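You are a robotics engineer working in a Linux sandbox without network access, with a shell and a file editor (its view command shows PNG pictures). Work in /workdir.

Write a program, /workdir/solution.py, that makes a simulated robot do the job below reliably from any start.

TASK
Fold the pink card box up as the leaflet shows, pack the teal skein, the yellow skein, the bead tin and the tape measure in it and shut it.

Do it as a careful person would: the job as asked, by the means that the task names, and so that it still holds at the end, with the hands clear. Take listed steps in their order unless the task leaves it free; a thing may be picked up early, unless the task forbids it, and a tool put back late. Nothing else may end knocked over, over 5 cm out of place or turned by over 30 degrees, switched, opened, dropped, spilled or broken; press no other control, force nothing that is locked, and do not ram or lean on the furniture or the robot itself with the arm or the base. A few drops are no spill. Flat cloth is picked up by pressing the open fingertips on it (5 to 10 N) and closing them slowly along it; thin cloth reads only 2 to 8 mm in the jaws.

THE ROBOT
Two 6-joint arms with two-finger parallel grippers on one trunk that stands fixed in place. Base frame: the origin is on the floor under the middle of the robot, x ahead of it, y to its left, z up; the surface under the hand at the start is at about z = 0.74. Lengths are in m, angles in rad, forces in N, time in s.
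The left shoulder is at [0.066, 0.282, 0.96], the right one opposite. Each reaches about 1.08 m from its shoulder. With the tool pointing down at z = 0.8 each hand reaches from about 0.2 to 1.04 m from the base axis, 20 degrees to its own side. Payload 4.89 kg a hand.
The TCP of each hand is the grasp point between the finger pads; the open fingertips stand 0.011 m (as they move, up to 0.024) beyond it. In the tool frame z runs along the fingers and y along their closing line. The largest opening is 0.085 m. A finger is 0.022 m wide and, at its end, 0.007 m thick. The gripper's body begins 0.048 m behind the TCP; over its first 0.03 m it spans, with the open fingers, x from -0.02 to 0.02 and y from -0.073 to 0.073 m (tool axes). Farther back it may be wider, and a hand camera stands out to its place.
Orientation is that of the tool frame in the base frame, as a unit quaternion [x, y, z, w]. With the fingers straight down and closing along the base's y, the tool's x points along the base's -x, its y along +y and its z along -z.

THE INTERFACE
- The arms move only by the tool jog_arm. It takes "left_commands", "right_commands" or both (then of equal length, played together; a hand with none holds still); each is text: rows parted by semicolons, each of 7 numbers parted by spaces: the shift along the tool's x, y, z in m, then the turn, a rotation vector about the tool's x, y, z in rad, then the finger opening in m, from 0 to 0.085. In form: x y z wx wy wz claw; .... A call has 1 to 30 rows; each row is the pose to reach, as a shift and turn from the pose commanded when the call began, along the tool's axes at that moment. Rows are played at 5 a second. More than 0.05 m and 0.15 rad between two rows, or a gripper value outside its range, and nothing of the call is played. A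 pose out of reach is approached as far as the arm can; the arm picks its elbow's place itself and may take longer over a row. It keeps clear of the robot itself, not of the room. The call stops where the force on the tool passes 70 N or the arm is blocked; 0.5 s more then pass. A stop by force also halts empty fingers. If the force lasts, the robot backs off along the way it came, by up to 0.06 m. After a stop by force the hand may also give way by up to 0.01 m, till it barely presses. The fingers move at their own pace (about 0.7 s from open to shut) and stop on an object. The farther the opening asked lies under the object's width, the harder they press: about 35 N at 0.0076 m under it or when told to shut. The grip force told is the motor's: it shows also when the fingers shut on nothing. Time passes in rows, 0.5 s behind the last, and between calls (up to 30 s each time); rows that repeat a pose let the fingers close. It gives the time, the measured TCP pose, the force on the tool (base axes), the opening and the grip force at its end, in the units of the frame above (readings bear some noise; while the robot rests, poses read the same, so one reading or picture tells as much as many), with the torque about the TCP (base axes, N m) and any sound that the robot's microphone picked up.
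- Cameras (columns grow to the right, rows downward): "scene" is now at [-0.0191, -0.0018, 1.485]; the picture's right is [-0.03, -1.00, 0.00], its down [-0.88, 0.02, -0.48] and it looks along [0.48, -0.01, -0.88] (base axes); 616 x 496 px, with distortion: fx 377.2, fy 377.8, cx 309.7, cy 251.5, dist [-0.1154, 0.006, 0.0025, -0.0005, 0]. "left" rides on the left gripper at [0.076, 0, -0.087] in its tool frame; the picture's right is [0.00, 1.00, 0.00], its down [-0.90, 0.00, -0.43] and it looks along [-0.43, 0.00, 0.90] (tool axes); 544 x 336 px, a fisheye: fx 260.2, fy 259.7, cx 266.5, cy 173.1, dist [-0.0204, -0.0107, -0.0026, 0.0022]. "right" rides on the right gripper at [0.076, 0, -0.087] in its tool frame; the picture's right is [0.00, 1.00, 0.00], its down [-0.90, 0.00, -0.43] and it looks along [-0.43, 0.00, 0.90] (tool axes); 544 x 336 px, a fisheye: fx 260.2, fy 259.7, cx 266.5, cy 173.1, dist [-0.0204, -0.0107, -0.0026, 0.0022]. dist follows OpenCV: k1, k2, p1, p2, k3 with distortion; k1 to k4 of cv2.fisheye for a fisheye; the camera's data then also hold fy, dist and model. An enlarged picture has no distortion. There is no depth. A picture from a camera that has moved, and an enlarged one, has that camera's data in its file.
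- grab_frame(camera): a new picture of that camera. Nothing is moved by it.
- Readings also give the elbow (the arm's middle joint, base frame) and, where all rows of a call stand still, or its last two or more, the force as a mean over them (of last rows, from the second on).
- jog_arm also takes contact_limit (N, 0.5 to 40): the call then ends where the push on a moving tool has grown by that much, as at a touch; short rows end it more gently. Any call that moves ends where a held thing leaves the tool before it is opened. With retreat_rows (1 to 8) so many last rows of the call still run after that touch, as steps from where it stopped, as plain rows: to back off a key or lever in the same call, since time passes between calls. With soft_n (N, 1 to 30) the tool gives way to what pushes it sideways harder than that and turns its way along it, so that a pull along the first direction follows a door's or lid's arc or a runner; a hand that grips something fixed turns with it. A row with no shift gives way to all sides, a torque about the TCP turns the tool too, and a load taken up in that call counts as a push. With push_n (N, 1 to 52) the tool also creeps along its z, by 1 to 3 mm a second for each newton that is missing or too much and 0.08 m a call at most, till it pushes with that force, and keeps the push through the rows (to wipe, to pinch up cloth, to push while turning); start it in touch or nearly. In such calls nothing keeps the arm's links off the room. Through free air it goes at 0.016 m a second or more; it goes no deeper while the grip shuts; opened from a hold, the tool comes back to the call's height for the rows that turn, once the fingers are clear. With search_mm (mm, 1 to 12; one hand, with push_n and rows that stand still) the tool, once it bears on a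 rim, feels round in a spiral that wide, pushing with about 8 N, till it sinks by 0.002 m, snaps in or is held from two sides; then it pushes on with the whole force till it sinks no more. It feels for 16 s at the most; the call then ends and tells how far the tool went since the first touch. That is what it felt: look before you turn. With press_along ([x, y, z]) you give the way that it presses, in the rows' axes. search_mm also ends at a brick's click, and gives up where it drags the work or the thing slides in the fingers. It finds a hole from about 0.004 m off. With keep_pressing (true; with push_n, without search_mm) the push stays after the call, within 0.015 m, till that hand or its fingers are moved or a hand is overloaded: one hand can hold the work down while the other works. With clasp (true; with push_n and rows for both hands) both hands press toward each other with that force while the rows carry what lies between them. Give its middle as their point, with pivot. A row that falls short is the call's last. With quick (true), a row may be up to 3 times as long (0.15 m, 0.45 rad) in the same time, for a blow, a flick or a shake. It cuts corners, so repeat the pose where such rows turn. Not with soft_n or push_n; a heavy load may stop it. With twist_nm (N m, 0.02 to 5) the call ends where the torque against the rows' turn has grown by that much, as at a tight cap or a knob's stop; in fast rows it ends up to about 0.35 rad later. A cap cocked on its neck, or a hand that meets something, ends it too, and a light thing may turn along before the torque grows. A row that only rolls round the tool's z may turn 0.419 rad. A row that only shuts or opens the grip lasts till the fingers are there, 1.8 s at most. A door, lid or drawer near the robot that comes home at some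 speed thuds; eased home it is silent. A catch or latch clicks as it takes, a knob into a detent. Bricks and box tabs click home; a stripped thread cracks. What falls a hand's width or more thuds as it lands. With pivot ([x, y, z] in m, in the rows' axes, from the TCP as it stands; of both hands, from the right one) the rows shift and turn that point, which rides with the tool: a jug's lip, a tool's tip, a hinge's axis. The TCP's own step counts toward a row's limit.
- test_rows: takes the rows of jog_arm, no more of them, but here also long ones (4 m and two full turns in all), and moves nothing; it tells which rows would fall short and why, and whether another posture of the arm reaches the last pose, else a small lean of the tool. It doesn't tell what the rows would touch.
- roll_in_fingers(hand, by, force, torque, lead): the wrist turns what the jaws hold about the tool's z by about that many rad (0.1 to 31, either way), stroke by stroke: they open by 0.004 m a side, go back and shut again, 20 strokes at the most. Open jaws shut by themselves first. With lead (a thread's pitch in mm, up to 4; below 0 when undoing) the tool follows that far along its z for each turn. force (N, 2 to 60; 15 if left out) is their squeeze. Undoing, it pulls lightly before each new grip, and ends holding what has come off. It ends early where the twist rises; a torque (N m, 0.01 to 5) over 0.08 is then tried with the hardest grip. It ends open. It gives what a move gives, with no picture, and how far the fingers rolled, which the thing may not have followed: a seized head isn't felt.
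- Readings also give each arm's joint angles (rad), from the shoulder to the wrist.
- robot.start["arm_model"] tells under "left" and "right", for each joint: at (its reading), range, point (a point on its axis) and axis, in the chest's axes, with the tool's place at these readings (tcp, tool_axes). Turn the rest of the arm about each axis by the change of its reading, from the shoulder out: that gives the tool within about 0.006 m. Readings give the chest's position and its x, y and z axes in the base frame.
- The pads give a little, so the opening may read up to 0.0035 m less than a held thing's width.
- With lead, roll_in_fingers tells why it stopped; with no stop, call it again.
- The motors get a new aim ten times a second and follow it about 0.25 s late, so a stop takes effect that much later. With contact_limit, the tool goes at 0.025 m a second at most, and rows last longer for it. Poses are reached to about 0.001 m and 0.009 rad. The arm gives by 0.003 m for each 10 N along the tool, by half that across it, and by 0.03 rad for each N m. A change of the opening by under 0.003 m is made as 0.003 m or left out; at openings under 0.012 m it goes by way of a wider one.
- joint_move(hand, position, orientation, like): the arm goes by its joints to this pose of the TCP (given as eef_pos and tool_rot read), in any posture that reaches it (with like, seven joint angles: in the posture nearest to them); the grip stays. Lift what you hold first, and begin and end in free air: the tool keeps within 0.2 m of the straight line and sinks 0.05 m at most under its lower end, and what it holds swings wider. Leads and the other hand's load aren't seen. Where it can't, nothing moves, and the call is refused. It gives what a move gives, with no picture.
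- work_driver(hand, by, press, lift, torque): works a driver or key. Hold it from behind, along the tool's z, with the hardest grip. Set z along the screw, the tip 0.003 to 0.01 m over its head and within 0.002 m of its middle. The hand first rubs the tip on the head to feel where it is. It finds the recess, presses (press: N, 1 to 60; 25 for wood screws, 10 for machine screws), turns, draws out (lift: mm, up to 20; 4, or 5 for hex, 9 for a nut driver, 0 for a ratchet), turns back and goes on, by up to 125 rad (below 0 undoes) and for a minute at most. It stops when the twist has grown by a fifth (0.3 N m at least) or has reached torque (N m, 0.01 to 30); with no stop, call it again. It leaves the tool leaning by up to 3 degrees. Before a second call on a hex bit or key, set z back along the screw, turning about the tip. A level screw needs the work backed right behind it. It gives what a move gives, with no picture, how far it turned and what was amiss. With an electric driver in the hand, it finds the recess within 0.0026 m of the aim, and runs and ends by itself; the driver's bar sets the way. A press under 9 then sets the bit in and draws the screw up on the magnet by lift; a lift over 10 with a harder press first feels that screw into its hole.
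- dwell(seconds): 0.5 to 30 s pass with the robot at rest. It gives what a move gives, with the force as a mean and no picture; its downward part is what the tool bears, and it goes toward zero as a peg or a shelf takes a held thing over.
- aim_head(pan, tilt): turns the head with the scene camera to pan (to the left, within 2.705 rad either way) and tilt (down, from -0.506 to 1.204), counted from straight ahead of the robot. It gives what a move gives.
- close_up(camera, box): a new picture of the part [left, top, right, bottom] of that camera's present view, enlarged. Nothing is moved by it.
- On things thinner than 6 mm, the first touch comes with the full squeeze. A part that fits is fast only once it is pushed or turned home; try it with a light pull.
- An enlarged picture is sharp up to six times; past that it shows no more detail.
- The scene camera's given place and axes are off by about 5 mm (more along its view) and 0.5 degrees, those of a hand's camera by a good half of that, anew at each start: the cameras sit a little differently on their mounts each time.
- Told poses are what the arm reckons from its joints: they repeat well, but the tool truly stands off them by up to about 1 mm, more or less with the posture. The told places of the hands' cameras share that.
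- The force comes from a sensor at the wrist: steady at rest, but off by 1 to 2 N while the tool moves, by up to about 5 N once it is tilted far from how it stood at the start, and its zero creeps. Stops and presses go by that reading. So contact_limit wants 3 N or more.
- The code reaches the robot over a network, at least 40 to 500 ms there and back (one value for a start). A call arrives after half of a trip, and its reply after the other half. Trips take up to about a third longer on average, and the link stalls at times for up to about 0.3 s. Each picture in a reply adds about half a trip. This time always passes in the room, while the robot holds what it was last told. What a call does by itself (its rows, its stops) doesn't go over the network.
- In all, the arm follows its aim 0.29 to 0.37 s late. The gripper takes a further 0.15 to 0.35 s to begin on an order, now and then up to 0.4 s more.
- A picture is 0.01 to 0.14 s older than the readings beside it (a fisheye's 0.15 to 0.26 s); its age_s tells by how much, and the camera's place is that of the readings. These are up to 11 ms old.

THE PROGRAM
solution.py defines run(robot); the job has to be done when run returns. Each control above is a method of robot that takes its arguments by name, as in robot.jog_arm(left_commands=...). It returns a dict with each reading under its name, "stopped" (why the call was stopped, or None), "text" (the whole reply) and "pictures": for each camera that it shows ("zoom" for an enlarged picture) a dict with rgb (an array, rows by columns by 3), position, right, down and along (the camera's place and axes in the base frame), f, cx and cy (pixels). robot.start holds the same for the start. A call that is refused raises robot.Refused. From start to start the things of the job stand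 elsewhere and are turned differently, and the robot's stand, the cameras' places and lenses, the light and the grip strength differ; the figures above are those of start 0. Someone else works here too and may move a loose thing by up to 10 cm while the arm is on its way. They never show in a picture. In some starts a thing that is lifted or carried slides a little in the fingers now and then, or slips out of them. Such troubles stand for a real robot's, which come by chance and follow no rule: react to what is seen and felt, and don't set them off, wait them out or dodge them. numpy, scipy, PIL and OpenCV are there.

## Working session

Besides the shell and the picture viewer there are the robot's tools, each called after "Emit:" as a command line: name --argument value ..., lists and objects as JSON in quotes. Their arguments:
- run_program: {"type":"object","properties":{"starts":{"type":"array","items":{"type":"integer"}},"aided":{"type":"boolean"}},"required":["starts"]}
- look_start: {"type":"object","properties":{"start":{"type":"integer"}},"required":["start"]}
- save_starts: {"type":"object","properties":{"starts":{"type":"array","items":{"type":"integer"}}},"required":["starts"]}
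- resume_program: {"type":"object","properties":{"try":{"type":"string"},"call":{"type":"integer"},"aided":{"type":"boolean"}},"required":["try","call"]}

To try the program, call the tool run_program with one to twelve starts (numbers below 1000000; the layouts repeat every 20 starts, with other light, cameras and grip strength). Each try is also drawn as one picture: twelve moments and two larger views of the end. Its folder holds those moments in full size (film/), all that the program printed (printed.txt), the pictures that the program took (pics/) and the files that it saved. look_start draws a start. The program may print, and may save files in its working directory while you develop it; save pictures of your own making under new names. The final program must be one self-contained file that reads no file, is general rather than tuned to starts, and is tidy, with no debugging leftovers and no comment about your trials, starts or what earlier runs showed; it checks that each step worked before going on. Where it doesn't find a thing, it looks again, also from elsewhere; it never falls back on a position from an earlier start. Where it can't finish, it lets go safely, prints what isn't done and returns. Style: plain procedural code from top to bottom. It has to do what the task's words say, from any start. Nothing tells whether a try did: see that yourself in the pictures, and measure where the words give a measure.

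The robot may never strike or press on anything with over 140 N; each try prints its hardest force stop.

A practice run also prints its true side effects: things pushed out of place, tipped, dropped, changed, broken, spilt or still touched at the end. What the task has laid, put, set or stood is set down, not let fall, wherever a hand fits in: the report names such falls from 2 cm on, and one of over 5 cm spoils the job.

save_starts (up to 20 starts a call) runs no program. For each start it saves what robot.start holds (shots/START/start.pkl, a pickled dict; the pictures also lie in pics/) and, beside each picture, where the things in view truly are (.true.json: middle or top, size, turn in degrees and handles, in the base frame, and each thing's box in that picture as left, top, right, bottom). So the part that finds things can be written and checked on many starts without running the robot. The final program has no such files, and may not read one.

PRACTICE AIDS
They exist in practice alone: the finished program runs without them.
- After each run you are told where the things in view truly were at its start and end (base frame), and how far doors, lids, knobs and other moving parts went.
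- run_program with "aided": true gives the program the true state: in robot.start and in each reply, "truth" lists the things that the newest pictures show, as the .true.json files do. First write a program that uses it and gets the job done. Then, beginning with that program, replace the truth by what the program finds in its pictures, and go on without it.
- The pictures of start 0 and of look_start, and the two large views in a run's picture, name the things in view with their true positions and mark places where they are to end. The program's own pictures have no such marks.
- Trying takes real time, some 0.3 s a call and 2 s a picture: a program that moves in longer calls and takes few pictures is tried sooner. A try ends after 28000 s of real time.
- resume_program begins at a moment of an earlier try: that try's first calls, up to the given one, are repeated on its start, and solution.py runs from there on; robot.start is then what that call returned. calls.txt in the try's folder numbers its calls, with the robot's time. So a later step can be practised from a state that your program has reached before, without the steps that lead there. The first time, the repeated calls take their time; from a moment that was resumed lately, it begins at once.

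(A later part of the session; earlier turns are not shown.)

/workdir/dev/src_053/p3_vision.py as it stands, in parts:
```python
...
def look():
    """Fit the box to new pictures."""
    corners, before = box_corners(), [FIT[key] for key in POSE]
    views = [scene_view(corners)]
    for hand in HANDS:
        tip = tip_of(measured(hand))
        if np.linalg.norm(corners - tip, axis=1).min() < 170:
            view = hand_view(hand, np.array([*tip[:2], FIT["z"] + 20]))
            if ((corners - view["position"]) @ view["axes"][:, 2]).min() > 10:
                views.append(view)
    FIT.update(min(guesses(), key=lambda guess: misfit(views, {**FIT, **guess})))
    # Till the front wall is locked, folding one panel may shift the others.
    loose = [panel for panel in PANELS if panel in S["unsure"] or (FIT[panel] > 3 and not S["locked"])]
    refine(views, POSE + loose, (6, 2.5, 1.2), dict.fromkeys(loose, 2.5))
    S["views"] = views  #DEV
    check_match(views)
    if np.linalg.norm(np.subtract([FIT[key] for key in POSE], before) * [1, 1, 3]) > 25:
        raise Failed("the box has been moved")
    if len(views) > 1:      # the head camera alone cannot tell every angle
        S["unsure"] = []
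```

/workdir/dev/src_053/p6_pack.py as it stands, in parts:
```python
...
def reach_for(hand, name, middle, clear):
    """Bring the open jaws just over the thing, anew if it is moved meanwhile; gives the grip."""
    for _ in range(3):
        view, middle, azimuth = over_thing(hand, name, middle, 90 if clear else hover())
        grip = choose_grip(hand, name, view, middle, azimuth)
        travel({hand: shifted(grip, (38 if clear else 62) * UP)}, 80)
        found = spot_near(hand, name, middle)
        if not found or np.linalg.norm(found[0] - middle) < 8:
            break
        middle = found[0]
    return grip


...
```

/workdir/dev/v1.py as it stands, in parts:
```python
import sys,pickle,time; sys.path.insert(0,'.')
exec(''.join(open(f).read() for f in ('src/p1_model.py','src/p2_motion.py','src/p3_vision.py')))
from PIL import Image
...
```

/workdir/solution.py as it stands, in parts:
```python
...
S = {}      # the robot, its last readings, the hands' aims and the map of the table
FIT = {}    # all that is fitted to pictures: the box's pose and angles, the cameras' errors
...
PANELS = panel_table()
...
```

View /workdir/dev/m0.png

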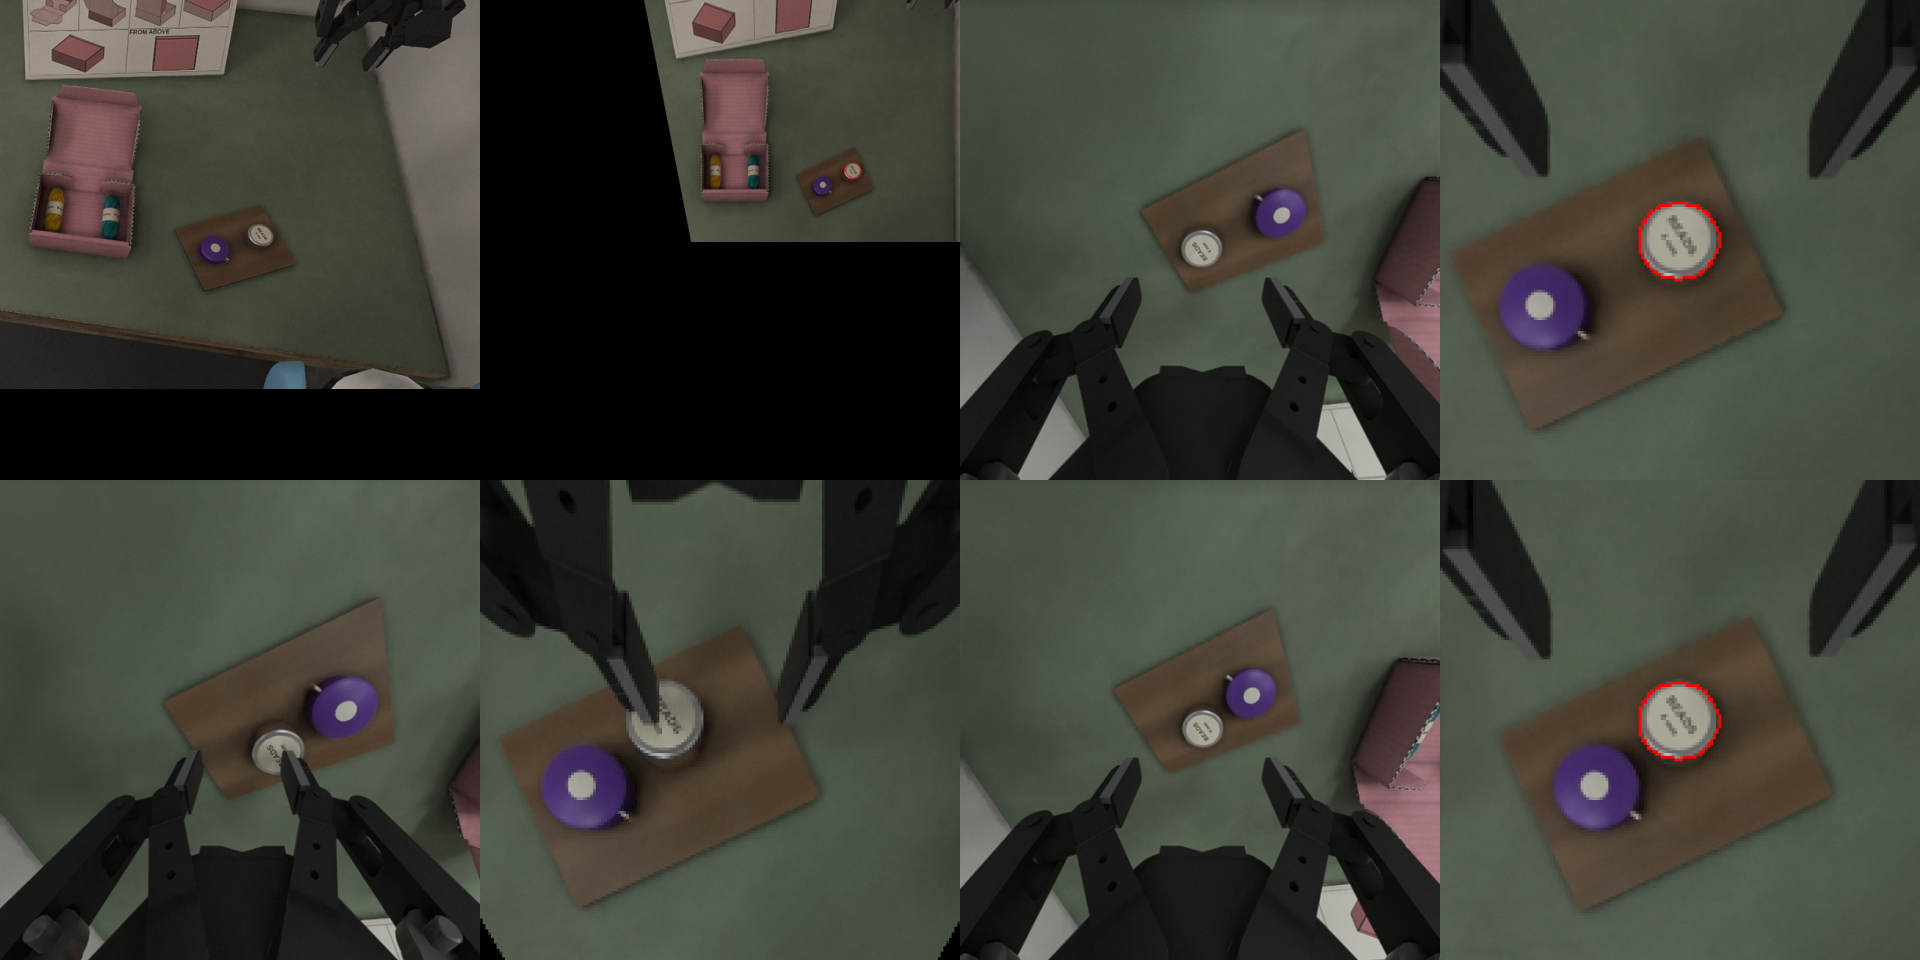

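```bash
cd /workdir; python3 - <<'E'
def rep(p,a,b):
    s=open(p).read(); assert a in s,(p,a); open(p,'w').write(s.replace(a,b))
rep('src/p3_vision.py','''    # Till the front wall is locked, folding one panel may shift the others.
    loose = [panel for panel in PANELS if panel in S["unsure"] or (FIT[panel] > 3 and not S["locked"])]
''','''    # Till the front wall is locked, folding one panel may shift the others; the raised lid stays springy.
    springy = ("back", "lid") if S["locked"] else PANELS
    loose = [panel for panel in PANELS if panel in S["unsure"] or (panel in springy and FIT[panel] != 0)]
''')
rep('src/p6_pack.py','''        if not found or np.linalg.norm(found[0] - middle) < 8:
            break
        middle = found[0]
''','''        if found and np.linalg.norm(found[0] - middle) < 8:
            break
        middle = found[0] if found else middle
''')
E
dev/mk final; cp solution.py dev/final_055.py; cp -r src dev/src_055; awk 'length>120' solution.py | wc -l
```

```text
0
```

Emit:
run_program --starts '[72,73,74,75,76,77,78,79,80,82,86,90]'

```text
start 72: the program ran to its end; ended at 940 s after 358 calls; force stops 0; side effects: none; picture: runs/055_start72/film.png
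truly, at the start (base frame, m): pink card box middle [0.355, 0.087, 0.741], turned -74.0 degrees; skein middle [0.462, 0.352, 0.757], turned 88.0 degrees; pink card box inside top [0.356, 0.088, 0.743], turned -74.0 degrees; skein middle [0.383, 0.362, 0.757], turned 79.0 degrees; bead tin middle [0.524, -0.2, 0.756], turned -75.0 degrees; tape measure middle [0.442, -0.213, 0.754], turned -53.0 degrees; notions board middle [0.482, -0.205, 0.743], turned -83.0 degrees; pink card box left lid wing middle [0.492, 0.224, 0.741], turned to 0.0 degrees (shut 90.0, open 0.0); skein board middle [0.423, 0.357, 0.743], turned 83.0 degrees; pink card box left back ear middle [0.408, 0.212, 0.741], turned to 0.0 degrees (shut 90.0, open 0.0); pink card box lid flap middle [0.588, 0.152, 0.741], turned to 0.0 degrees (shut 90.0, open 0.0); pink card box lid middle [0.515, 0.132, 0.741], turned to -0.0 degrees (shut 90.0, open 0.0); pink card box right lid wing middle [0.543, 0.042, 0.741], turned to 0.0 degrees (shut 90.0, open 0.0); pink card box back wall middle [0.437, 0.11, 0.741], turned to -0.0 degrees (shut 90.0, open 0.0); pink card box right back ear middle [0.465, 0.009, 0.741], turned to 0.0 degrees (shut 90.0, open 0.0); pink card box left side middle [0.326, 0.189, 0.741], turned to -0.0 degrees (shut 90.0, open 0.0)
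truly, at the end (base frame, m): pink card box middle [0.421, 0.047, 0.741], turned -89.0 degrees; skein middle [0.428, -0.006, 0.754], turned 3.0 degrees; pink card box inside top [0.422, 0.047, 0.743], turned -89.0 degrees; skein middle [0.428, 0.099, 0.754], turned -1.0 degrees; bead tin middle [0.455, 0.047, 0.753], turned -82.0 degrees; tape measure middle [0.403, 0.045, 0.751], turned -48.0 degrees; skein board middle [0.423, 0.357, 0.743], turned 83.0 degrees; notions board middle [0.482, -0.205, 0.743], turned -83.0 degrees; pink card box left lid wing middle [0.424, 0.122, 0.771], turned to 94.8 degrees (shut 90.0, open 0.0); pink card box left side middle [0.42, 0.128, 0.766], turned to 89.6 degrees (shut 90.0, open 0.0); pink card box left back ear middle [0.479, 0.102, 0.766], turned to 89.4 degrees (shut 90.0, open 0.0); pink card box lid middle [0.428, 0.047, 0.789], turned to 93.2 degrees (shut 90.0, open 0.0); pink card box left front ear middle [0.362, 0.099, 0.766], turned to 89.6 degrees (shut 90.0, open 0.0); pink card box wall top middle [0.362, 0.046, 0.79], turned to 87.3 degrees (shut 90.0, open 0.0); pink card box back wall middle [0.483, 0.047, 0.766], turned to 87.4 degrees (shut 90.0, open 0.0); pink card box right lid wing middle [0.426, -0.029, 0.771], turned to 94.7 degrees (shut 90.0, open 0.0)
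truly, parts that move: pink card box left lid wing turns from 90 (shut) to 0 (open) degrees: 0 at the start, 0 to 162.8 on the way, 94.8 at the end; pink card box left back ear turns from 90 (shut) to 0 (open) degrees: 0 at the start, -2.5 to 139.4 on the way, 89.4 at the end; pink card box lid flap turns from 90 (shut) to 0 (open) degrees: 0 at the start, 0 to 110.4 on the way, 86.4 at the end; pink card box lid turns from 90 (shut) to 0 (open) degrees: -0 at the start, -0 to 93.2 on the way, 93.2 at the end; pink card box right lid wing turns from 90 (shut) to 0 (open) degrees: 0 at the start, 0 to 161.9 on the way, 94.7 at the end; pink card box back wall turns from 90 (shut) to 0 (open) degrees: -0 at the start, -0.5 to 90.5 on the way, 87.4 at the end; pink card box right back ear turns from 90 (shut) to 0 (open) degrees: 0 at the start, -2.6 to 140.1 on the way, 89.4 at the end; pink card box left side turns from 90 (shut) to 0 (open) degrees: -0 at the start, -0 to 135.6 on the way, 89.6 at the end

start 73: the program ran to its end; ended at 856 s after 359 calls; force stops 0; side effects: none; picture: runs/055_start73/film.png
truly, at the start (base frame, m): pink card box middle [0.472, -0.077, 0.741], turned -76.0 degrees; skein middle [0.485, 0.245, 0.757], turned -173.0 degrees; pink card box inside top [0.473, -0.077, 0.743], turned -76.0 degrees; skein middle [0.488, 0.165, 0.757], turned 178.0 degrees; bead tin middle [0.431, -0.34, 0.756], turned -41.0 degrees; tape measure middle [0.371, -0.396, 0.754], turned -19.0 degrees; pink card box left lid wing middle [0.612, 0.056, 0.741], turned to 0.0 degrees (shut 90.0, open 0.0); pink card box left back ear middle [0.528, 0.046, 0.741], turned to 0.0 degrees (shut 90.0, open 0.0); pink card box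 lid middle [0.633, -0.036, 0.741], turned to -0.0 degrees (shut 90.0, open 0.0); pink card box lid flap middle [0.706, -0.017, 0.741], turned to 0.0 degrees (shut 90.0, open 0.0); pink card box back wall middle [0.555, -0.056, 0.741], turned to -0.0 degrees (shut 90.0, open 0.0); box leaflet middle [0.888, 0.006, 0.873], turned -88.0 degrees; notions board middle [0.4, -0.368, 0.743], turned -49.0 degrees; skein board middle [0.486, 0.205, 0.743], turned -178.0 degrees; pink card box right side middle [0.498, -0.18, 0.741], turned to -0.0 degrees (shut 90.0, open 0.0); pink card box left side middle [0.445, 0.025, 0.741], turned to -0.0 degrees (shut 90.0, open 0.0)
truly, at the end (base frame, m): pink card box middle [0.461, -0.078, 0.741], turned -92.0 degrees; skein middle [0.467, -0.133, 0.754], turned -179.0 degrees; pink card box inside top [0.463, -0.078, 0.743], turned -92.0 degrees; skein middle [0.47, -0.026, 0.754], turned 175.0 degrees; bead tin middle [0.495, -0.08, 0.753], turned -32.0 degrees; tape measure middle [0.443, -0.076, 0.751], turned 44.0 degrees; pink card box right lid wing middle [0.463, -0.154, 0.771], turned to 93.8 degrees (shut 90.0, open 0.0); pink card box right side middle [0.459, -0.16, 0.766], turned to 89.6 degrees (shut 90.0, open 0.0); skein board middle [0.486, 0.205, 0.743], turned -178.0 degrees; notions board middle [0.4, -0.368, 0.743], turned -49.0 degrees; pink card box right back ear middle [0.518, -0.135, 0.766], turned to 89.4 degrees (shut 90.0, open 0.0); pink card box right front ear middle [0.401, -0.129, 0.766], turned to 89.6 degrees (shut 90.0, open 0.0); pink card box lid middle [0.468, -0.078, 0.789], turned to 93.5 degrees (shut 90.0, open 0.0); pink card box wall top middle [0.403, -0.076, 0.79], turned to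 87.6 degrees (shut 90.0, open 0.0); pink card box back wall middle [0.524, -0.08, 0.766], turned to 87.4 degrees (shut 90.0, open 0.0); pink card box lid flap middle [0.411, -0.076, 0.768], turned to 86.1 degrees (shut 90.0, open 0.0)
truly, parts that move: pink card box left lid wing turns from 90 (shut) to 0 (open) degrees: 0 at the start, 0 to 160.6 on the way, 93.4 at the end; pink card box left back ear turns from 90 (shut) to 0 (open) degrees: 0 at the start, -4.3 to 140.2 on the way, 89.4 at the end; pink card box lid turns from 90 (shut) to 0 (open) degrees: -0 at the start, -0.3 to 93.5 on the way, 93.5 at the end; pink card box lid flap turns from 90 (shut) to 0 (open) degrees: 0 at the start, 0 to 108.2 on the way, 86.1 at the end; pink card box back wall turns from 90 (shut) to 0 (open) degrees: -0 at the start, -0.4 to 90.5 on the way, 87.4 at the end; pink card box right side turns from 90 (shut) to 0 (open) degrees: -0 at the start, -0 to 134.5 on the way, 89.6 at the end; pink card box left side turns from 90 (shut) to 0 (open) degrees: -0 at the start, -0 to 136.6 on the way, 89.6 at the end; pink card box right front ear turns from 90 (shut) to 0 (open) degrees: -0 at the start, -0.6 to 139.6 on the way, 89.6 at the end

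start 74: the program ran to its end; ended at 902 s after 391 calls; force stops 0; side effects: none; picture: runs/055_start74/film.png
truly, at the start (base frame, m): pink card box middle [0.527, 0.11, 0.741], turned 128.0 degrees; skein middle [0.386, 0.384, 0.757], turned -110.0 degrees; pink card box inside top [0.526, 0.109, 0.743], turned 128.0 degrees; skein middle [0.458, 0.35, 0.757], turned -119.0 degrees; bead tin middle [0.421, -0.273, 0.756], turned 105.0 degrees; tape measure middle [0.502, -0.261, 0.754], turned 127.0 degrees; pink card box right front ear middle [0.531, 0.247, 0.741], turned to -0.0 degrees (shut 90.0, open 0.0); pink card box inner wall middle [0.637, 0.196, 0.741], turned to 0.0 degrees (shut 90.0, open 0.0); pink card box left back ear middle [0.525, -0.026, 0.741], turned to 0.0 degrees (shut 90.0, open 0.0); pink card box wall top middle [0.616, 0.18, 0.741], turned to -0.0 degrees (shut 90.0, open 0.0); pink card box left lid wing middle [0.452, -0.069, 0.741], turned to 0.0 degrees (shut 90.0, open 0.0); skein board middle [0.422, 0.367, 0.743], turned -115.0 degrees; pink card box left side middle [0.592, 0.027, 0.741], turned to -0.0 degrees (shut 90.0, open 0.0); pink card box front wall middle [0.594, 0.163, 0.741], turned to -0.0 degrees (shut 90.0, open 0.0); pink card box back wall middle [0.459, 0.057, 0.741], turned to -0.0 degrees (shut 90.0, open 0.0); pink card box lid middle [0.396, 0.007, 0.741], turned to -0.0 degrees (shut 90.0, open 0.0)
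truly, at the end (base frame, m): pink card box middle [0.414, 0.003, 0.741], turned -90.0 degrees; skein middle [0.421, -0.049, 0.754], turned -177.0 degrees; pink card box inside top [0.415, 0.003, 0.743], turned -90.0 degrees; skein middle [0.42, 0.055, 0.754], turned 177.0 degrees; notions board middle [0.462, -0.268, 0.743], turned 97.0 degrees; skein board middle [0.422, 0.367, 0.743], turned -115.0 degrees; pink card box left lid wing middle [0.417, 0.079, 0.769], turned to 94.1 degrees (shut 90.0, open 0.0); pink card box left side middle [0.414, 0.085, 0.766], turned to 89.6 degrees (shut 90.0, open 0.0); pink card box right lid wing middle [0.417, -0.073, 0.769], turned to 92.9 degrees (shut 90.0, open 0.0); pink card box right side middle [0.413, -0.079, 0.766], turned to 89.6 degrees (shut 90.0, open 0.0); pink card box left back ear middle [0.472, 0.057, 0.766], turned to 89.5 degrees (shut 90.0, open 0.0); pink card box right back ear middle [0.472, -0.052, 0.766], turned to 89.5 degrees (shut 90.0, open 0.0); pink card box left front ear middle [0.355, 0.056, 0.766], turned to 89.6 degrees (shut 90.0, open 0.0); pink card box lid middle [0.419, 0.003, 0.787], turned to 93.5 degrees (shut 90.0, open 0.0); pink card box right front ear middle [0.355, -0.049, 0.766], turned to 89.6 degrees (shut 90.0, open 0.0); pink card box wall top middle [0.355, 0.003, 0.79], turned to 86.8 degrees (shut 90.0, open 0.0)
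truly, parts that move: pink card box right front ear turns from 90 (shut) to 0 (open) degrees: -0 at the start, -1.8 to 139.7 on the way, 89.6 at the end; pink card box inner wall turns from 90 (shut) to 0 (open) degrees: 0 at the start, 0 to 139.5 on the way, 92.4 at the end; pink card box left back ear turns from 90 (shut) to 0 (open) degrees: 0 at the start, -2.6 to 139.6 on the way, 89.5 at the end; pink card box wall top turns from 90 (shut) to 0 (open) degrees: -0 at the start, -0.3 to 88.5 on the way, 86.8 at the end; pink card box left lid wing turns from 90 (shut) to 0 (open) degrees: 0 at the start, 0 to 161.9 on the way, 94.1 at the end; pink card box left side turns from 90 (shut) to 0 (open) degrees: -0 at the start, -0 to 135.7 on the way, 89.6 at the end; pink card box front wall turns from 90 (shut) to 0 (open) degrees: -0 at the start, -0 to 90.7 on the way, 89.4 at the end; pink card box back wall turns from 90 (shut) to 0 (open) degrees: -0 at the start, -0.5 to 90.5 on the way, 89.4 at the end
While locking the front wall: the tabs did not click into their slots

start 75: the program ran to its end; ended at 914 s after 402 calls; force stops 0; side effects: none; picture: runs/055_start75/film.png
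truly, at the start (base frame, m): pink card box middle [0.748, 0.061, 0.741], turned -59.0 degrees; skein middle [0.58, 0.311, 0.757], turned -102.0 degrees; pink card box inside top [0.749, 0.062, 0.743], turned -59.0 degrees; skein middle [0.656, 0.288, 0.757], turned -111.0 degrees; bead tin middle [0.738, -0.288, 0.756], turned -100.0 degrees; tape measure middle [0.659, -0.264, 0.754], turned -78.0 degrees; skein board middle [0.618, 0.3, 0.743], turned -107.0 degrees; pink card box left side middle [0.693, 0.152, 0.741], turned to -0.0 degrees (shut 90.0, open 0.0); pink card box left back ear middle [0.766, 0.196, 0.741], turned to 0.0 degrees (shut 90.0, open 0.0); notions board middle [0.698, -0.275, 0.743], turned -108.0 degrees; pink card box left front ear middle [0.618, 0.106, 0.741], turned to -0.0 degrees (shut 90.0, open 0.0); pink card box inner wall middle [0.628, -0.011, 0.741], turned to 0.0 degrees (shut 90.0, open 0.0); pink card box wall top middle [0.651, 0.003, 0.741], turned to -0.0 degrees (shut 90.0, open 0.0); pink card box right front ear middle [0.728, -0.074, 0.741], turned to -0.0 degrees (shut 90.0, open 0.0); pink card box left lid wing middle [0.843, 0.23, 0.741], turned to 0.0 degrees (shut 90.0, open 0.0); pink card box front wall middle [0.674, 0.017, 0.741], turned to -0.0 degrees (shut 90.0, open 0.0)
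truly, at the end (base frame, m): pink card box middle [0.567, 0.08, 0.741], turned -90.0 degrees; skein middle [0.576, 0.029, 0.754], turned -177.0 degrees; pink card box inside top [0.568, 0.08, 0.743], turned -90.0 degrees; skein middle [0.573, 0.135, 0.754], turned 178.0 degrees; bead tin middle [0.601, 0.082, 0.753], turned -105.0 degrees; tape measure middle [0.55, 0.08, 0.751], turned -44.0 degrees; pink card box left side middle [0.566, 0.162, 0.766], turned to 89.6 degrees (shut 90.0, open 0.0); pink card box left lid wing middle [0.569, 0.156, 0.769], turned to 93.0 degrees (shut 90.0, open 0.0); pink card box left front ear middle [0.508, 0.132, 0.766], turned to 89.6 degrees (shut 90.0, open 0.0); pink card box wall top middle [0.508, 0.08, 0.79], turned to 87.1 degrees (shut 90.0, open 0.0); skein board middle [0.618, 0.3, 0.743], turned -107.0 degrees; pink card box lid middle [0.572, 0.08, 0.786], turned to 93.3 degrees (shut 90.0, open 0.0); pink card box front wall middle [0.505, 0.08, 0.766], turned to 89.4 degrees (shut 90.0, open 0.0); pink card box inner wall middle [0.512, 0.08, 0.766], turned to 92.1 degrees (shut 90.0, open 0.0); pink card box lid flap middle [0.515, 0.08, 0.763], turned to 86.8 degrees (shut 90.0, open 0.0); pink card box left back ear middle [0.625, 0.135, 0.766], turned to 89.6 degrees (shut 90.0, open 0.0)
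truly, parts that move: pink card box left side turns from 90 (shut) to 0 (open) degrees: -0 at the start, -0 to 134.9 on the way, 89.6 at the end; pink card box left back ear turns from 90 (shut) to 0 (open) degrees: 0 at the start, -1.3 to 141.3 on the way, 89.6 at the end; pink card box left front ear turns from 90 (shut) to 0 (open) degrees: -0 at the start, -1.4 to 139 on the way, 89.6 at the end; pink card box inner wall turns from 90 (shut) to 0 (open) degrees: 0 at the start, 0 to 140.8 on the way, 92.1 at the end; pink card box wall top turns from 90 (shut) to 0 (open) degrees: -0 at the start, -0 to 88.8 on the way, 87.1 at the end; pink card box right front ear turns from 90 (shut) to 0 (open) degrees: -0 at the start, -3.8 to 139 on the way, 89.6 at the end; pink card box left lid wing turns from 90 (shut) to 0 (open) degrees: 0 at the start, 0 to 160 on the way, 93 at the end; pink card box front wall turns from 90 (shut) to 0 (open) degrees: -0 at the start, -0 to 90.5 on the way, 89.4 at the end

start 76: the program ran to its end; ended at 847 s after 385 calls; force stops 0; side effects: none; picture: runs/055_start76/film.png
truly, at the start (base frame, m): pink card box middle [0.465, -0.08, 0.741], turned -20.0 degrees; skein middle [0.416, 0.299, 0.757], turned 171.0 degrees; pink card box inside top [0.466, -0.078, 0.743], turned -20.0 degrees; skein middle [0.397, 0.221, 0.757], turned 162.0 degrees; bead tin middle [0.481, -0.402, 0.756], turned -61.0 degrees; tape measure middle [0.405, -0.433, 0.754], turned -39.0 degrees; pink card box lid middle [0.521, 0.077, 0.741], turned to -0.0 degrees (shut 90.0, open 0.0); pink card box lid flap middle [0.546, 0.148, 0.741], turned to 0.0 degrees (shut 90.0, open 0.0); pink card box right lid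 wing middle [0.611, 0.048, 0.741], turned to 0.0 degrees (shut 90.0, open 0.0); pink card box back wall middle [0.494, 0.001, 0.741], turned to -0.0 degrees (shut 90.0, open 0.0); pink card box left lid wing middle [0.433, 0.111, 0.741], turned to 0.0 degrees (shut 90.0, open 0.0); pink card box right back ear middle [0.593, -0.035, 0.741], turned to 0.0 degrees (shut 90.0, open 0.0); pink card box left back ear middle [0.394, 0.036, 0.741], turned to 0.0 degrees (shut 90.0, open 0.0); skein board middle [0.406, 0.26, 0.743], turned 166.0 degrees; pink card box right side middle [0.565, -0.115, 0.741], turned to -0.0 degrees (shut 90.0, open 0.0); pink card box left side middle [0.366, -0.045, 0.741], turned to -0.0 degrees (shut 90.0, open 0.0)
truly, at the end (base frame, m): pink card box middle [0.397, 0.0, 0.741], turned -90.0 degrees; skein middle [0.405, -0.053, 0.754], turned -176.0 degrees; pink card box inside top [0.399, 0.0, 0.743], turned -90.0 degrees; skein middle [0.405, 0.051, 0.754], turned 178.0 degrees; bead tin middle [0.431, 0.0, 0.753], turned -46.0 degrees; tape measure middle [0.38, -0.003, 0.751], turned -39.0 degrees; skein board middle [0.406, 0.26, 0.743], turned 166.0 degrees; notions board middle [0.434, -0.42, 0.743], turned -70.0 degrees; pink card box left lid wing middle [0.401, 0.076, 0.771], turned to 92.8 degrees (shut 90.0, open 0.0); pink card box right lid wing middle [0.402, -0.076, 0.771], turned to 94.6 degrees (shut 90.0, open 0.0); pink card box right side middle [0.398, -0.082, 0.766], turned to 89.5 degrees (shut 90.0, open 0.0); pink card box left side middle [0.397, 0.081, 0.766], turned to 89.5 degrees (shut 90.0, open 0.0); pink card box left back ear middle [0.456, 0.055, 0.766], turned to 89.4 degrees (shut 90.0, open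 0.0); pink card box right back ear middle [0.456, -0.055, 0.766], turned to 89.4 degrees (shut 90.0, open 0.0); pink card box right front ear middle [0.339, -0.053, 0.766], turned to 89.6 degrees (shut 90.0, open 0.0); pink card box left front ear middle [0.339, 0.052, 0.766], turned to 89.6 degrees (shut 90.0, open 0.0)
truly, parts that move: pink card box lid turns from 90 (shut) to 0 (open) degrees: -0 at the start, -0 to 93.1 on the way, 93.1 at the end; pink card box lid flap turns from 90 (shut) to 0 (open) degrees: 0 at the start, 0 to 108.4 on the way, 86.6 at the end; pink card box right lid wing turns from 90 (shut) to 0 (open) degrees: 0 at the start, 0 to 163.1 on the way, 94.6 at the end; pink card box back wall turns from 90 (shut) to 0 (open) degrees: -0 at the start, -0.6 to 90.5 on the way, 87.4 at the end; pink card box left lid wing turns from 90 (shut) to 0 (open) degrees: 0 at the start, 0 to 161 on the way, 92.8 at the end; pink card box right back ear turns from 90 (shut) to 0 (open) degrees: 0 at the start, -2.7 to 139.8 on the way, 89.4 at the end; pink card box left back ear turns from 90 (shut) to 0 (open) degrees: 0 at the start, -2.6 to 138.4 on the way, 89.4 at the end; pink card box right side turns from 90 (shut) to 0 (open) degrees: -0 at the start, -0 to 135.8 on the way, 89.5 at the end

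start 77: the program ran to its end; ended at 981 s after 388 calls; force stops 0; side effects: none; picture: runs/055_start77/film.png
truly, at the start (base frame, m): pink card box middle [0.363, -0.061, 0.741], turned -125.0 degrees; skein middle [0.444, 0.257, 0.757], turned 63.0 degrees; pink card box inside top [0.364, -0.062, 0.743], turned -125.0 degrees; skein middle [0.377, 0.3, 0.757], turned 54.0 degrees; bead tin middle [0.474, -0.345, 0.756], turned -103.0 degrees; tape measure middle [0.396, -0.318, 0.754], turned -81.0 degrees; box leaflet middle [0.792, -0.082, 0.873], turned -89.0 degrees; pink card box lid flap middle [0.561, -0.2, 0.741], turned to 0.0 degrees (shut 90.0, open 0.0); notions board middle [0.434, -0.33, 0.743], turned -111.0 degrees; pink card box left back ear middle [0.493, -0.024, 0.741], turned to 0.0 degrees (shut 90.0, open 0.0); skein board middle [0.41, 0.278, 0.743], turned 58.0 degrees; pink card box left side middle [0.423, 0.026, 0.741], turned to -0.0 degrees (shut 90.0, open 0.0); pink card box right lid wing middle [0.447, -0.235, 0.741], turned to 0.0 degrees (shut 90.0, open 0.0); pink card box left lid wing middle [0.555, -0.081, 0.741], turned to 0.0 degrees (shut 90.0, open 0.0); pink card box lid middle [0.499, -0.156, 0.741], turned to -0.0 degrees (shut 90.0, open 0.0); pink card box left front ear middle [0.352, 0.076, 0.741], turned to -0.0 degrees (shut 90.0, open 0.0)
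truly, at the end (base frame, m): pink card box middle [0.396, -0.002, 0.741], turned -90.0 degrees; skein middle [0.404, -0.054, 0.754], turned 3.0 degrees; pink card box inside top [0.398, -0.002, 0.743], turned -90.0 degrees; skein middle [0.404, 0.05, 0.754], turned -3.0 degrees; bead tin middle [0.43, -0.002, 0.753], turned -99.0 degrees; tape measure middle [0.378, -0.004, 0.751], turned -47.0 degrees; notions board middle [0.434, -0.33, 0.743], turned -111.0 degrees; skein board middle [0.41, 0.278, 0.743], turned 58.0 degrees; pink card box right lid wing middle [0.401, -0.077, 0.772], turned to 94.5 degrees (shut 90.0, open 0.0); pink card box left lid wing middle [0.4, 0.074, 0.772], turned to 93.6 degrees (shut 90.0, open 0.0); pink card box right side middle [0.396, -0.083, 0.766], turned to 89.5 degrees (shut 90.0, open 0.0); pink card box left side middle [0.396, 0.08, 0.766], turned to 89.5 degrees (shut 90.0, open 0.0); pink card box right back ear middle [0.455, -0.056, 0.766], turned to 89.4 degrees (shut 90.0, open 0.0); pink card box left back ear middle [0.454, 0.053, 0.766], turned to 89.4 degrees (shut 90.0, open 0.0); pink card box right front ear middle [0.338, -0.054, 0.766], turned to 89.6 degrees (shut 90.0, open 0.0); pink card box lid middle [0.403, -0.002, 0.789], turned to 92.7 degrees (shut 90.0, open 0.0)
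truly, parts that move: pink card box lid flap turns from 90 (shut) to 0 (open) degrees: 0 at the start, 0 to 109 on the way, 86.9 at the end; pink card box left back ear turns from 90 (shut) to 0 (open) degrees: 0 at the start, -4.4 to 140 on the way, 89.4 at the end; pink card box left side turns from 90 (shut) to 0 (open) degrees: -0 at the start, -0 to 136.7 on the way, 89.5 at the end; pink card box right lid wing turns from 90 (shut) to 0 (open) degrees: 0 at the start, 0 to 162.5 on the way, 94.5 at the end; pink card box left lid wing turns from 90 (shut) to 0 (open) degrees: 0 at the start, 0 to 160.2 on the way, 93.6 at the end; pink card box lid turns from 90 (shut) to 0 (open) degrees: -0 at the start, -0.2 to 92.7 on the way, 92.7 at the end; pink card box left front ear turns from 90 (shut) to 0 (open) degrees: -0 at the start, -4.5 to 137 on the way, 89.6 at the end; pink card box right back ear turns from 90 (shut) to 0 (open) degrees: 0 at the start, -3.3 to 139.7 on the way, 89.4 at the end

start 78: the program ran to its end; ended at 957 s after 370 calls; force stops 0; side effects: none; picture: runs/055_start78/film.png
truly, at the start (base frame, m): pink card box middle [0.459, 0.089, 0.741], turned -114.0 degrees; skein middle [0.441, 0.375, 0.757], turned -117.0 degrees; pink card box inside top [0.46, 0.088, 0.743], turned -114.0 degrees; skein middle [0.508, 0.333, 0.757], turned -126.0 degrees; bead tin middle [0.49, -0.224, 0.756], turned -110.0 degrees; tape measure middle [0.415, -0.187, 0.754], turned -88.0 degrees; pink card box right lid wing middle [0.574, -0.067, 0.741], turned to 0.0 degrees (shut 90.0, open 0.0); pink card box right back ear middle [0.493, -0.042, 0.741], turned to 0.0 degrees (shut 90.0, open 0.0); notions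 board middle [0.453, -0.204, 0.743], turned -118.0 degrees; pink card box lid middle [0.61, 0.021, 0.741], turned to -0.0 degrees (shut 90.0, open 0.0); pink card box right side middle [0.415, -0.008, 0.741], turned to -0.0 degrees (shut 90.0, open 0.0); pink card box lid flap middle [0.68, -0.01, 0.741], turned to 0.0 degrees (shut 90.0, open 0.0); pink card box back wall middle [0.537, 0.054, 0.741], turned to -0.0 degrees (shut 90.0, open 0.0); skein board middle [0.474, 0.354, 0.743], turned -122.0 degrees; pink card box left lid wing middle [0.651, 0.106, 0.741], turned to 0.0 degrees (shut 90.0, open 0.0); pink card box right front ear middle [0.336, 0.028, 0.741], turned to -0.0 degrees (shut 90.0, open 0.0)
truly, at the end (base frame, m): pink card box middle [0.432, 0.001, 0.741], turned -90.0 degrees; skein middle [0.439, -0.051, 0.754], turned -176.0 degrees; pink card box inside top [0.434, 0.001, 0.743], turned -90.0 degrees; skein middle [0.439, 0.054, 0.754], turned 176.0 degrees; bead tin middle [0.466, 0.001, 0.753], turned -124.0 degrees; tape measure middle [0.411, -0.001, 0.751], turned -130.0 degrees; skein board middle [0.474, 0.354, 0.743], turned -122.0 degrees; notions board middle [0.453, -0.204, 0.743], turned -118.0 degrees; pink card box left side middle [0.432, 0.083, 0.766], turned to 89.6 degrees (shut 90.0, open 0.0); pink card box right side middle [0.433, -0.081, 0.766], turned to 89.6 degrees (shut 90.0, open 0.0); pink card box left lid wing middle [0.436, 0.076, 0.769], turned to 96.8 degrees (shut 90.0, open 0.0); pink card box right lid wing middle [0.436, -0.075, 0.769], turned to 94.1 degrees (shut 90.0, open 0.0); pink card box left back ear middle [0.491, 0.056, 0.766], turned to 89.6 degrees (shut 90.0, open 0.0); pink card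 box right back ear middle [0.491, -0.053, 0.766], turned to 89.6 degrees (shut 90.0, open 0.0); pink card box left front ear middle [0.374, 0.053, 0.766], turned to 89.6 degrees (shut 90.0, open 0.0); pink card box right front ear middle [0.374, -0.052, 0.766], turned to 89.6 degrees (shut 90.0, open 0.0)
truly, parts that move: pink card box right lid wing turns from 90 (shut) to 0 (open) degrees: 0 at the start, 0 to 161 on the way, 94.1 at the end; pink card box right back ear turns from 90 (shut) to 0 (open) degrees: 0 at the start, -4.7 to 140.5 on the way, 89.6 at the end; pink card box lid turns from 90 (shut) to 0 (open) degrees: -0 at the start, -0.4 to 93.3 on the way, 93.3 at the end; pink card box right side turns from 90 (shut) to 0 (open) degrees: -0 at the start, -0 to 136.8 on the way, 89.6 at the end; pink card box lid flap turns from 90 (shut) to 0 (open) degrees: 0 at the start, 0 to 110.1 on the way, 86.8 at the end; pink card box back wall turns from 90 (shut) to 0 (open) degrees: -0 at the start, -0.2 to 90.5 on the way, 90 at the end; pink card box left lid wing turns from 90 (shut) to 0 (open) degrees: 0 at the start, 0 to 165.3 on the way, 96.8 at the end; pink card box right front ear turns from 90 (shut) to 0 (open) degrees: -0 at the start, -4.7 to 139.7 on the way, 89.6 at the end

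start 79: the program ran to its end; ended at 899 s after 388 calls; force stops 0; side effects: none; picture: runs/055_start79/film.png
truly, at the start (base frame, m): pink card box middle [0.423, 0.029, 0.741], turned -75.0 degrees; skein middle [0.389, 0.285, 0.757], turned 96.0 degrees; pink card box inside top [0.425, 0.03, 0.743], turned -75.0 degrees; skein middle [0.309, 0.284, 0.757], turned 87.0 degrees; bead tin middle [0.415, -0.236, 0.756], turned 25.0 degrees; tape measure middle [0.441, -0.315, 0.754], turned 47.0 degrees; notions board middle [0.427, -0.277, 0.743], turned 17.0 degrees; pink card box right side middle [0.451, -0.073, 0.741], turned to -0.0 degrees (shut 90.0, open 0.0); pink card box right back ear middle [0.533, -0.05, 0.741], turned to 0.0 degrees (shut 90.0, open 0.0); pink card box left lid wing middle [0.562, 0.164, 0.741], turned to 0.0 degrees (shut 90.0, open 0.0); pink card box right front ear middle [0.366, -0.095, 0.741], turned to -0.0 degrees (shut 90.0, open 0.0); pink card box right lid wing middle [0.611, -0.018, 0.741], turned to 0.0 degrees (shut 90.0, open 0.0); box leaflet middle [0.804, 0.051, 0.873], turned -93.0 degrees; pink card box lid flap middle [0.657, 0.092, 0.741], turned to 0.0 degrees (shut 90.0, open 0.0); pink card box left back ear middle [0.478, 0.153, 0.741], turned to 0.0 degrees (shut 90.0, open 0.0); pink card box lid middle [0.584, 0.072, 0.741], turned to -0.0 degrees (shut 90.0, open 0.0)
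truly, at the end (base frame, m): pink card box middle [0.397, -0.001, 0.741], turned -90.0 degrees; skein middle [0.403, -0.054, 0.754], turned -179.0 degrees; pink card box inside top [0.399, -0.001, 0.743], turned -90.0 degrees; skein middle [0.406, 0.052, 0.754], turned -2.0 degrees; bead tin middle [0.431, -0.001, 0.753], turned -6.0 degrees; tape measure middle [0.379, 0.001, 0.751], turned 46.0 degrees; notions board middle [0.427, -0.277, 0.743], turned 17.0 degrees; skein board middle [0.349, 0.284, 0.743], turned 91.0 degrees; pink card box right lid wing middle [0.401, -0.077, 0.771], turned to 92.4 degrees (shut 90.0, open 0.0); pink card box left lid wing middle [0.402, 0.075, 0.772], turned to 94.7 degrees (shut 90.0, open 0.0); pink card box right side middle [0.397, -0.082, 0.766], turned to 89.6 degrees (shut 90.0, open 0.0); pink card box left side middle [0.397, 0.081, 0.766], turned to 89.6 degrees (shut 90.0, open 0.0); pink card box right back ear middle [0.455, -0.056, 0.766], turned to 89.4 degrees (shut 90.0, open 0.0); pink card box left back ear middle [0.456, 0.054, 0.766], turned to 89.4 degrees (shut 90.0, open 0.0); pink card box right front ear middle [0.338, -0.053, 0.766], turned to 89.6 degrees (shut 90.0, open 0.0); pink card box left front ear middle [0.339, 0.052, 0.766], turned to 89.6 degrees (shut 90.0, open 0.0)
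truly, parts that move: pink card box right side turns from 90 (shut) to 0 (open) degrees: -0 at the start, -0 to 134.6 on the way, 89.6 at the end; pink card box right back ear turns from 90 (shut) to 0 (open) degrees: 0 at the start, -0.8 to 141 on the way, 89.4 at the end; pink card box left lid wing turns from 90 (shut) to 0 (open) degrees: 0 at the start, 0 to 162.7 on the way, 94.7 at the end; pink card box right front ear turns from 90 (shut) to 0 (open) degrees: -0 at the start, -0.8 to 139.8 on the way, 89.6 at the end; pink card box right lid wing turns from 90 (shut) to 0 (open) degrees: 0 at the start, 0 to 160.5 on the way, 92.4 at the end; pink card box lid flap turns from 90 (shut) to 0 (open) degrees: 0 at the start, 0 to 110.2 on the way, 86.6 at the end; pink card box left back ear turns from 90 (shut) to 0 (open) degrees: 0 at the start, -1.9 to 139.2 on the way, 89.4 at the end; pink card box lid turns from 90 (shut) to 0 (open) degrees: -0 at the start, -0.5 to 93 on the way, 93 at the end

start 80: the program ran to its end; ended at 831 s after 384 calls; force stops 0; side effects: none; picture: runs/055_start80/film.png
truly, at the start (base frame, m): pink card box middle [0.408, 0.028, 0.741], turned -86.0 degrees; skein middle [0.39, 0.311, 0.757], turned 140.0 degrees; pink card box inside top [0.41, 0.028, 0.743], turned -86.0 degrees; skein middle [0.334, 0.254, 0.757], turned 131.0 degrees; bead tin middle [0.411, -0.368, 0.756], turned -170.0 degrees; tape measure middle [0.405, -0.285, 0.754], turned -148.0 degrees; pink card box left lid wing middle [0.57, 0.135, 0.741], turned to 0.0 degrees (shut 90.0, open 0.0); pink card box left back ear middle [0.485, 0.139, 0.741], turned to 0.0 degrees (shut 90.0, open 0.0); box leaflet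 middle [0.786, 0.09, 0.873], turned -83.0 degrees; skein board middle [0.362, 0.283, 0.743], turned 135.0 degrees; pink card box left side middle [0.4, 0.133, 0.741], turned to -0.0 degrees (shut 90.0, open 0.0); pink card box lid middle [0.574, 0.04, 0.741], turned to -0.0 degrees (shut 90.0, open 0.0); pink card box lid flap middle [0.65, 0.046, 0.741], turned to 0.0 degrees (shut 90.0, open 0.0); pink card box right lid wing middle [0.584, -0.054, 0.741], turned to 0.0 degrees (shut 90.0, open 0.0); pink card box back wall middle [0.494, 0.034, 0.741], turned to -0.0 degrees (shut 90.0, open 0.0); pink card box right back ear middle [0.501, -0.071, 0.741], turned to 0.0 degrees (shut 90.0, open 0.0)
truly, at the end (base frame, m): pink card box middle [0.396, 0.002, 0.741], turned -90.0 degrees; skein middle [0.405, -0.051, 0.754], turned -177.0 degrees; pink card box inside top [0.398, 0.002, 0.743], turned -90.0 degrees; skein middle [0.406, 0.054, 0.754], turned 175.0 degrees; tape measure middle [0.373, 0.0, 0.751], turned -133.0 degrees; notions board middle [0.409, -0.326, 0.743], turned -178.0 degrees; skein board middle [0.362, 0.283, 0.743], turned 135.0 degrees; pink card box left lid wing middle [0.4, 0.078, 0.769], turned to 94.2 degrees (shut 90.0, open 0.0); pink card box left side middle [0.396, 0.084, 0.766], turned to 89.5 degrees (shut 90.0, open 0.0); pink card box right lid wing middle [0.399, -0.075, 0.769], turned to 91.6 degrees (shut 90.0, open 0.0); pink card box right side middle [0.396, -0.08, 0.766], turned to 89.5 degrees (shut 90.0, open 0.0); pink card box left back ear middle [0.455, 0.057, 0.766], turned to 89.6 degrees (shut 90.0, open 0.0); pink card box right back ear middle [0.455, -0.053, 0.766], turned to 89.6 degrees (shut 90.0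, open 0.0); pink card box left front ear middle [0.338, 0.055, 0.766], turned to 89.6 degrees (shut 90.0, open 0.0); pink card box lid middle [0.401, 0.002, 0.787], turned to 93.0 degrees (shut 90.0, open 0.0); pink card box right front ear middle [0.338, -0.05, 0.766], turned to 89.6 degrees (shut 90.0, open 0.0)
truly, parts that move: pink card box left lid wing turns from 90 (shut) to 0 (open) degrees: 0 at the start, 0 to 162.2 on the way, 94.2 at the end; pink card box left back ear turns from 90 (shut) to 0 (open) degrees: 0 at the start, -2.1 to 141.2 on the way, 89.6 at the end; pink card box left side turns from 90 (shut) to 0 (open) degrees: -0 at the start, -0 to 135.4 on the way, 89.5 at the end; pink card box lid turns from 90 (shut) to 0 (open) degrees: -0 at the start, -0.1 to 93 on the way, 93 at the end; pink card box lid flap turns from 90 (shut) to 0 (open) degrees: 0 at the start, 0 to 108.8 on the way, 87.1 at the end; pink card box right lid wing turns from 90 (shut) to 0 (open) degrees: 0 at the start, 0 to 157.7 on the way, 91.6 at the end; pink card box back wall turns from 90 (shut) to 0 (open) degrees: -0 at the start, -0.4 to 90.5 on the way, 89.8 at the end; pink card box right back ear turns from 90 (shut) to 0 (open) degrees: 0 at the start, -0.2 to 142 on the way, 89.6 at the end

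start 82: the program ran to its end; ended at 948 s after 383 calls; force stops 0; side effects: none; picture: runs/055_start82/film.png
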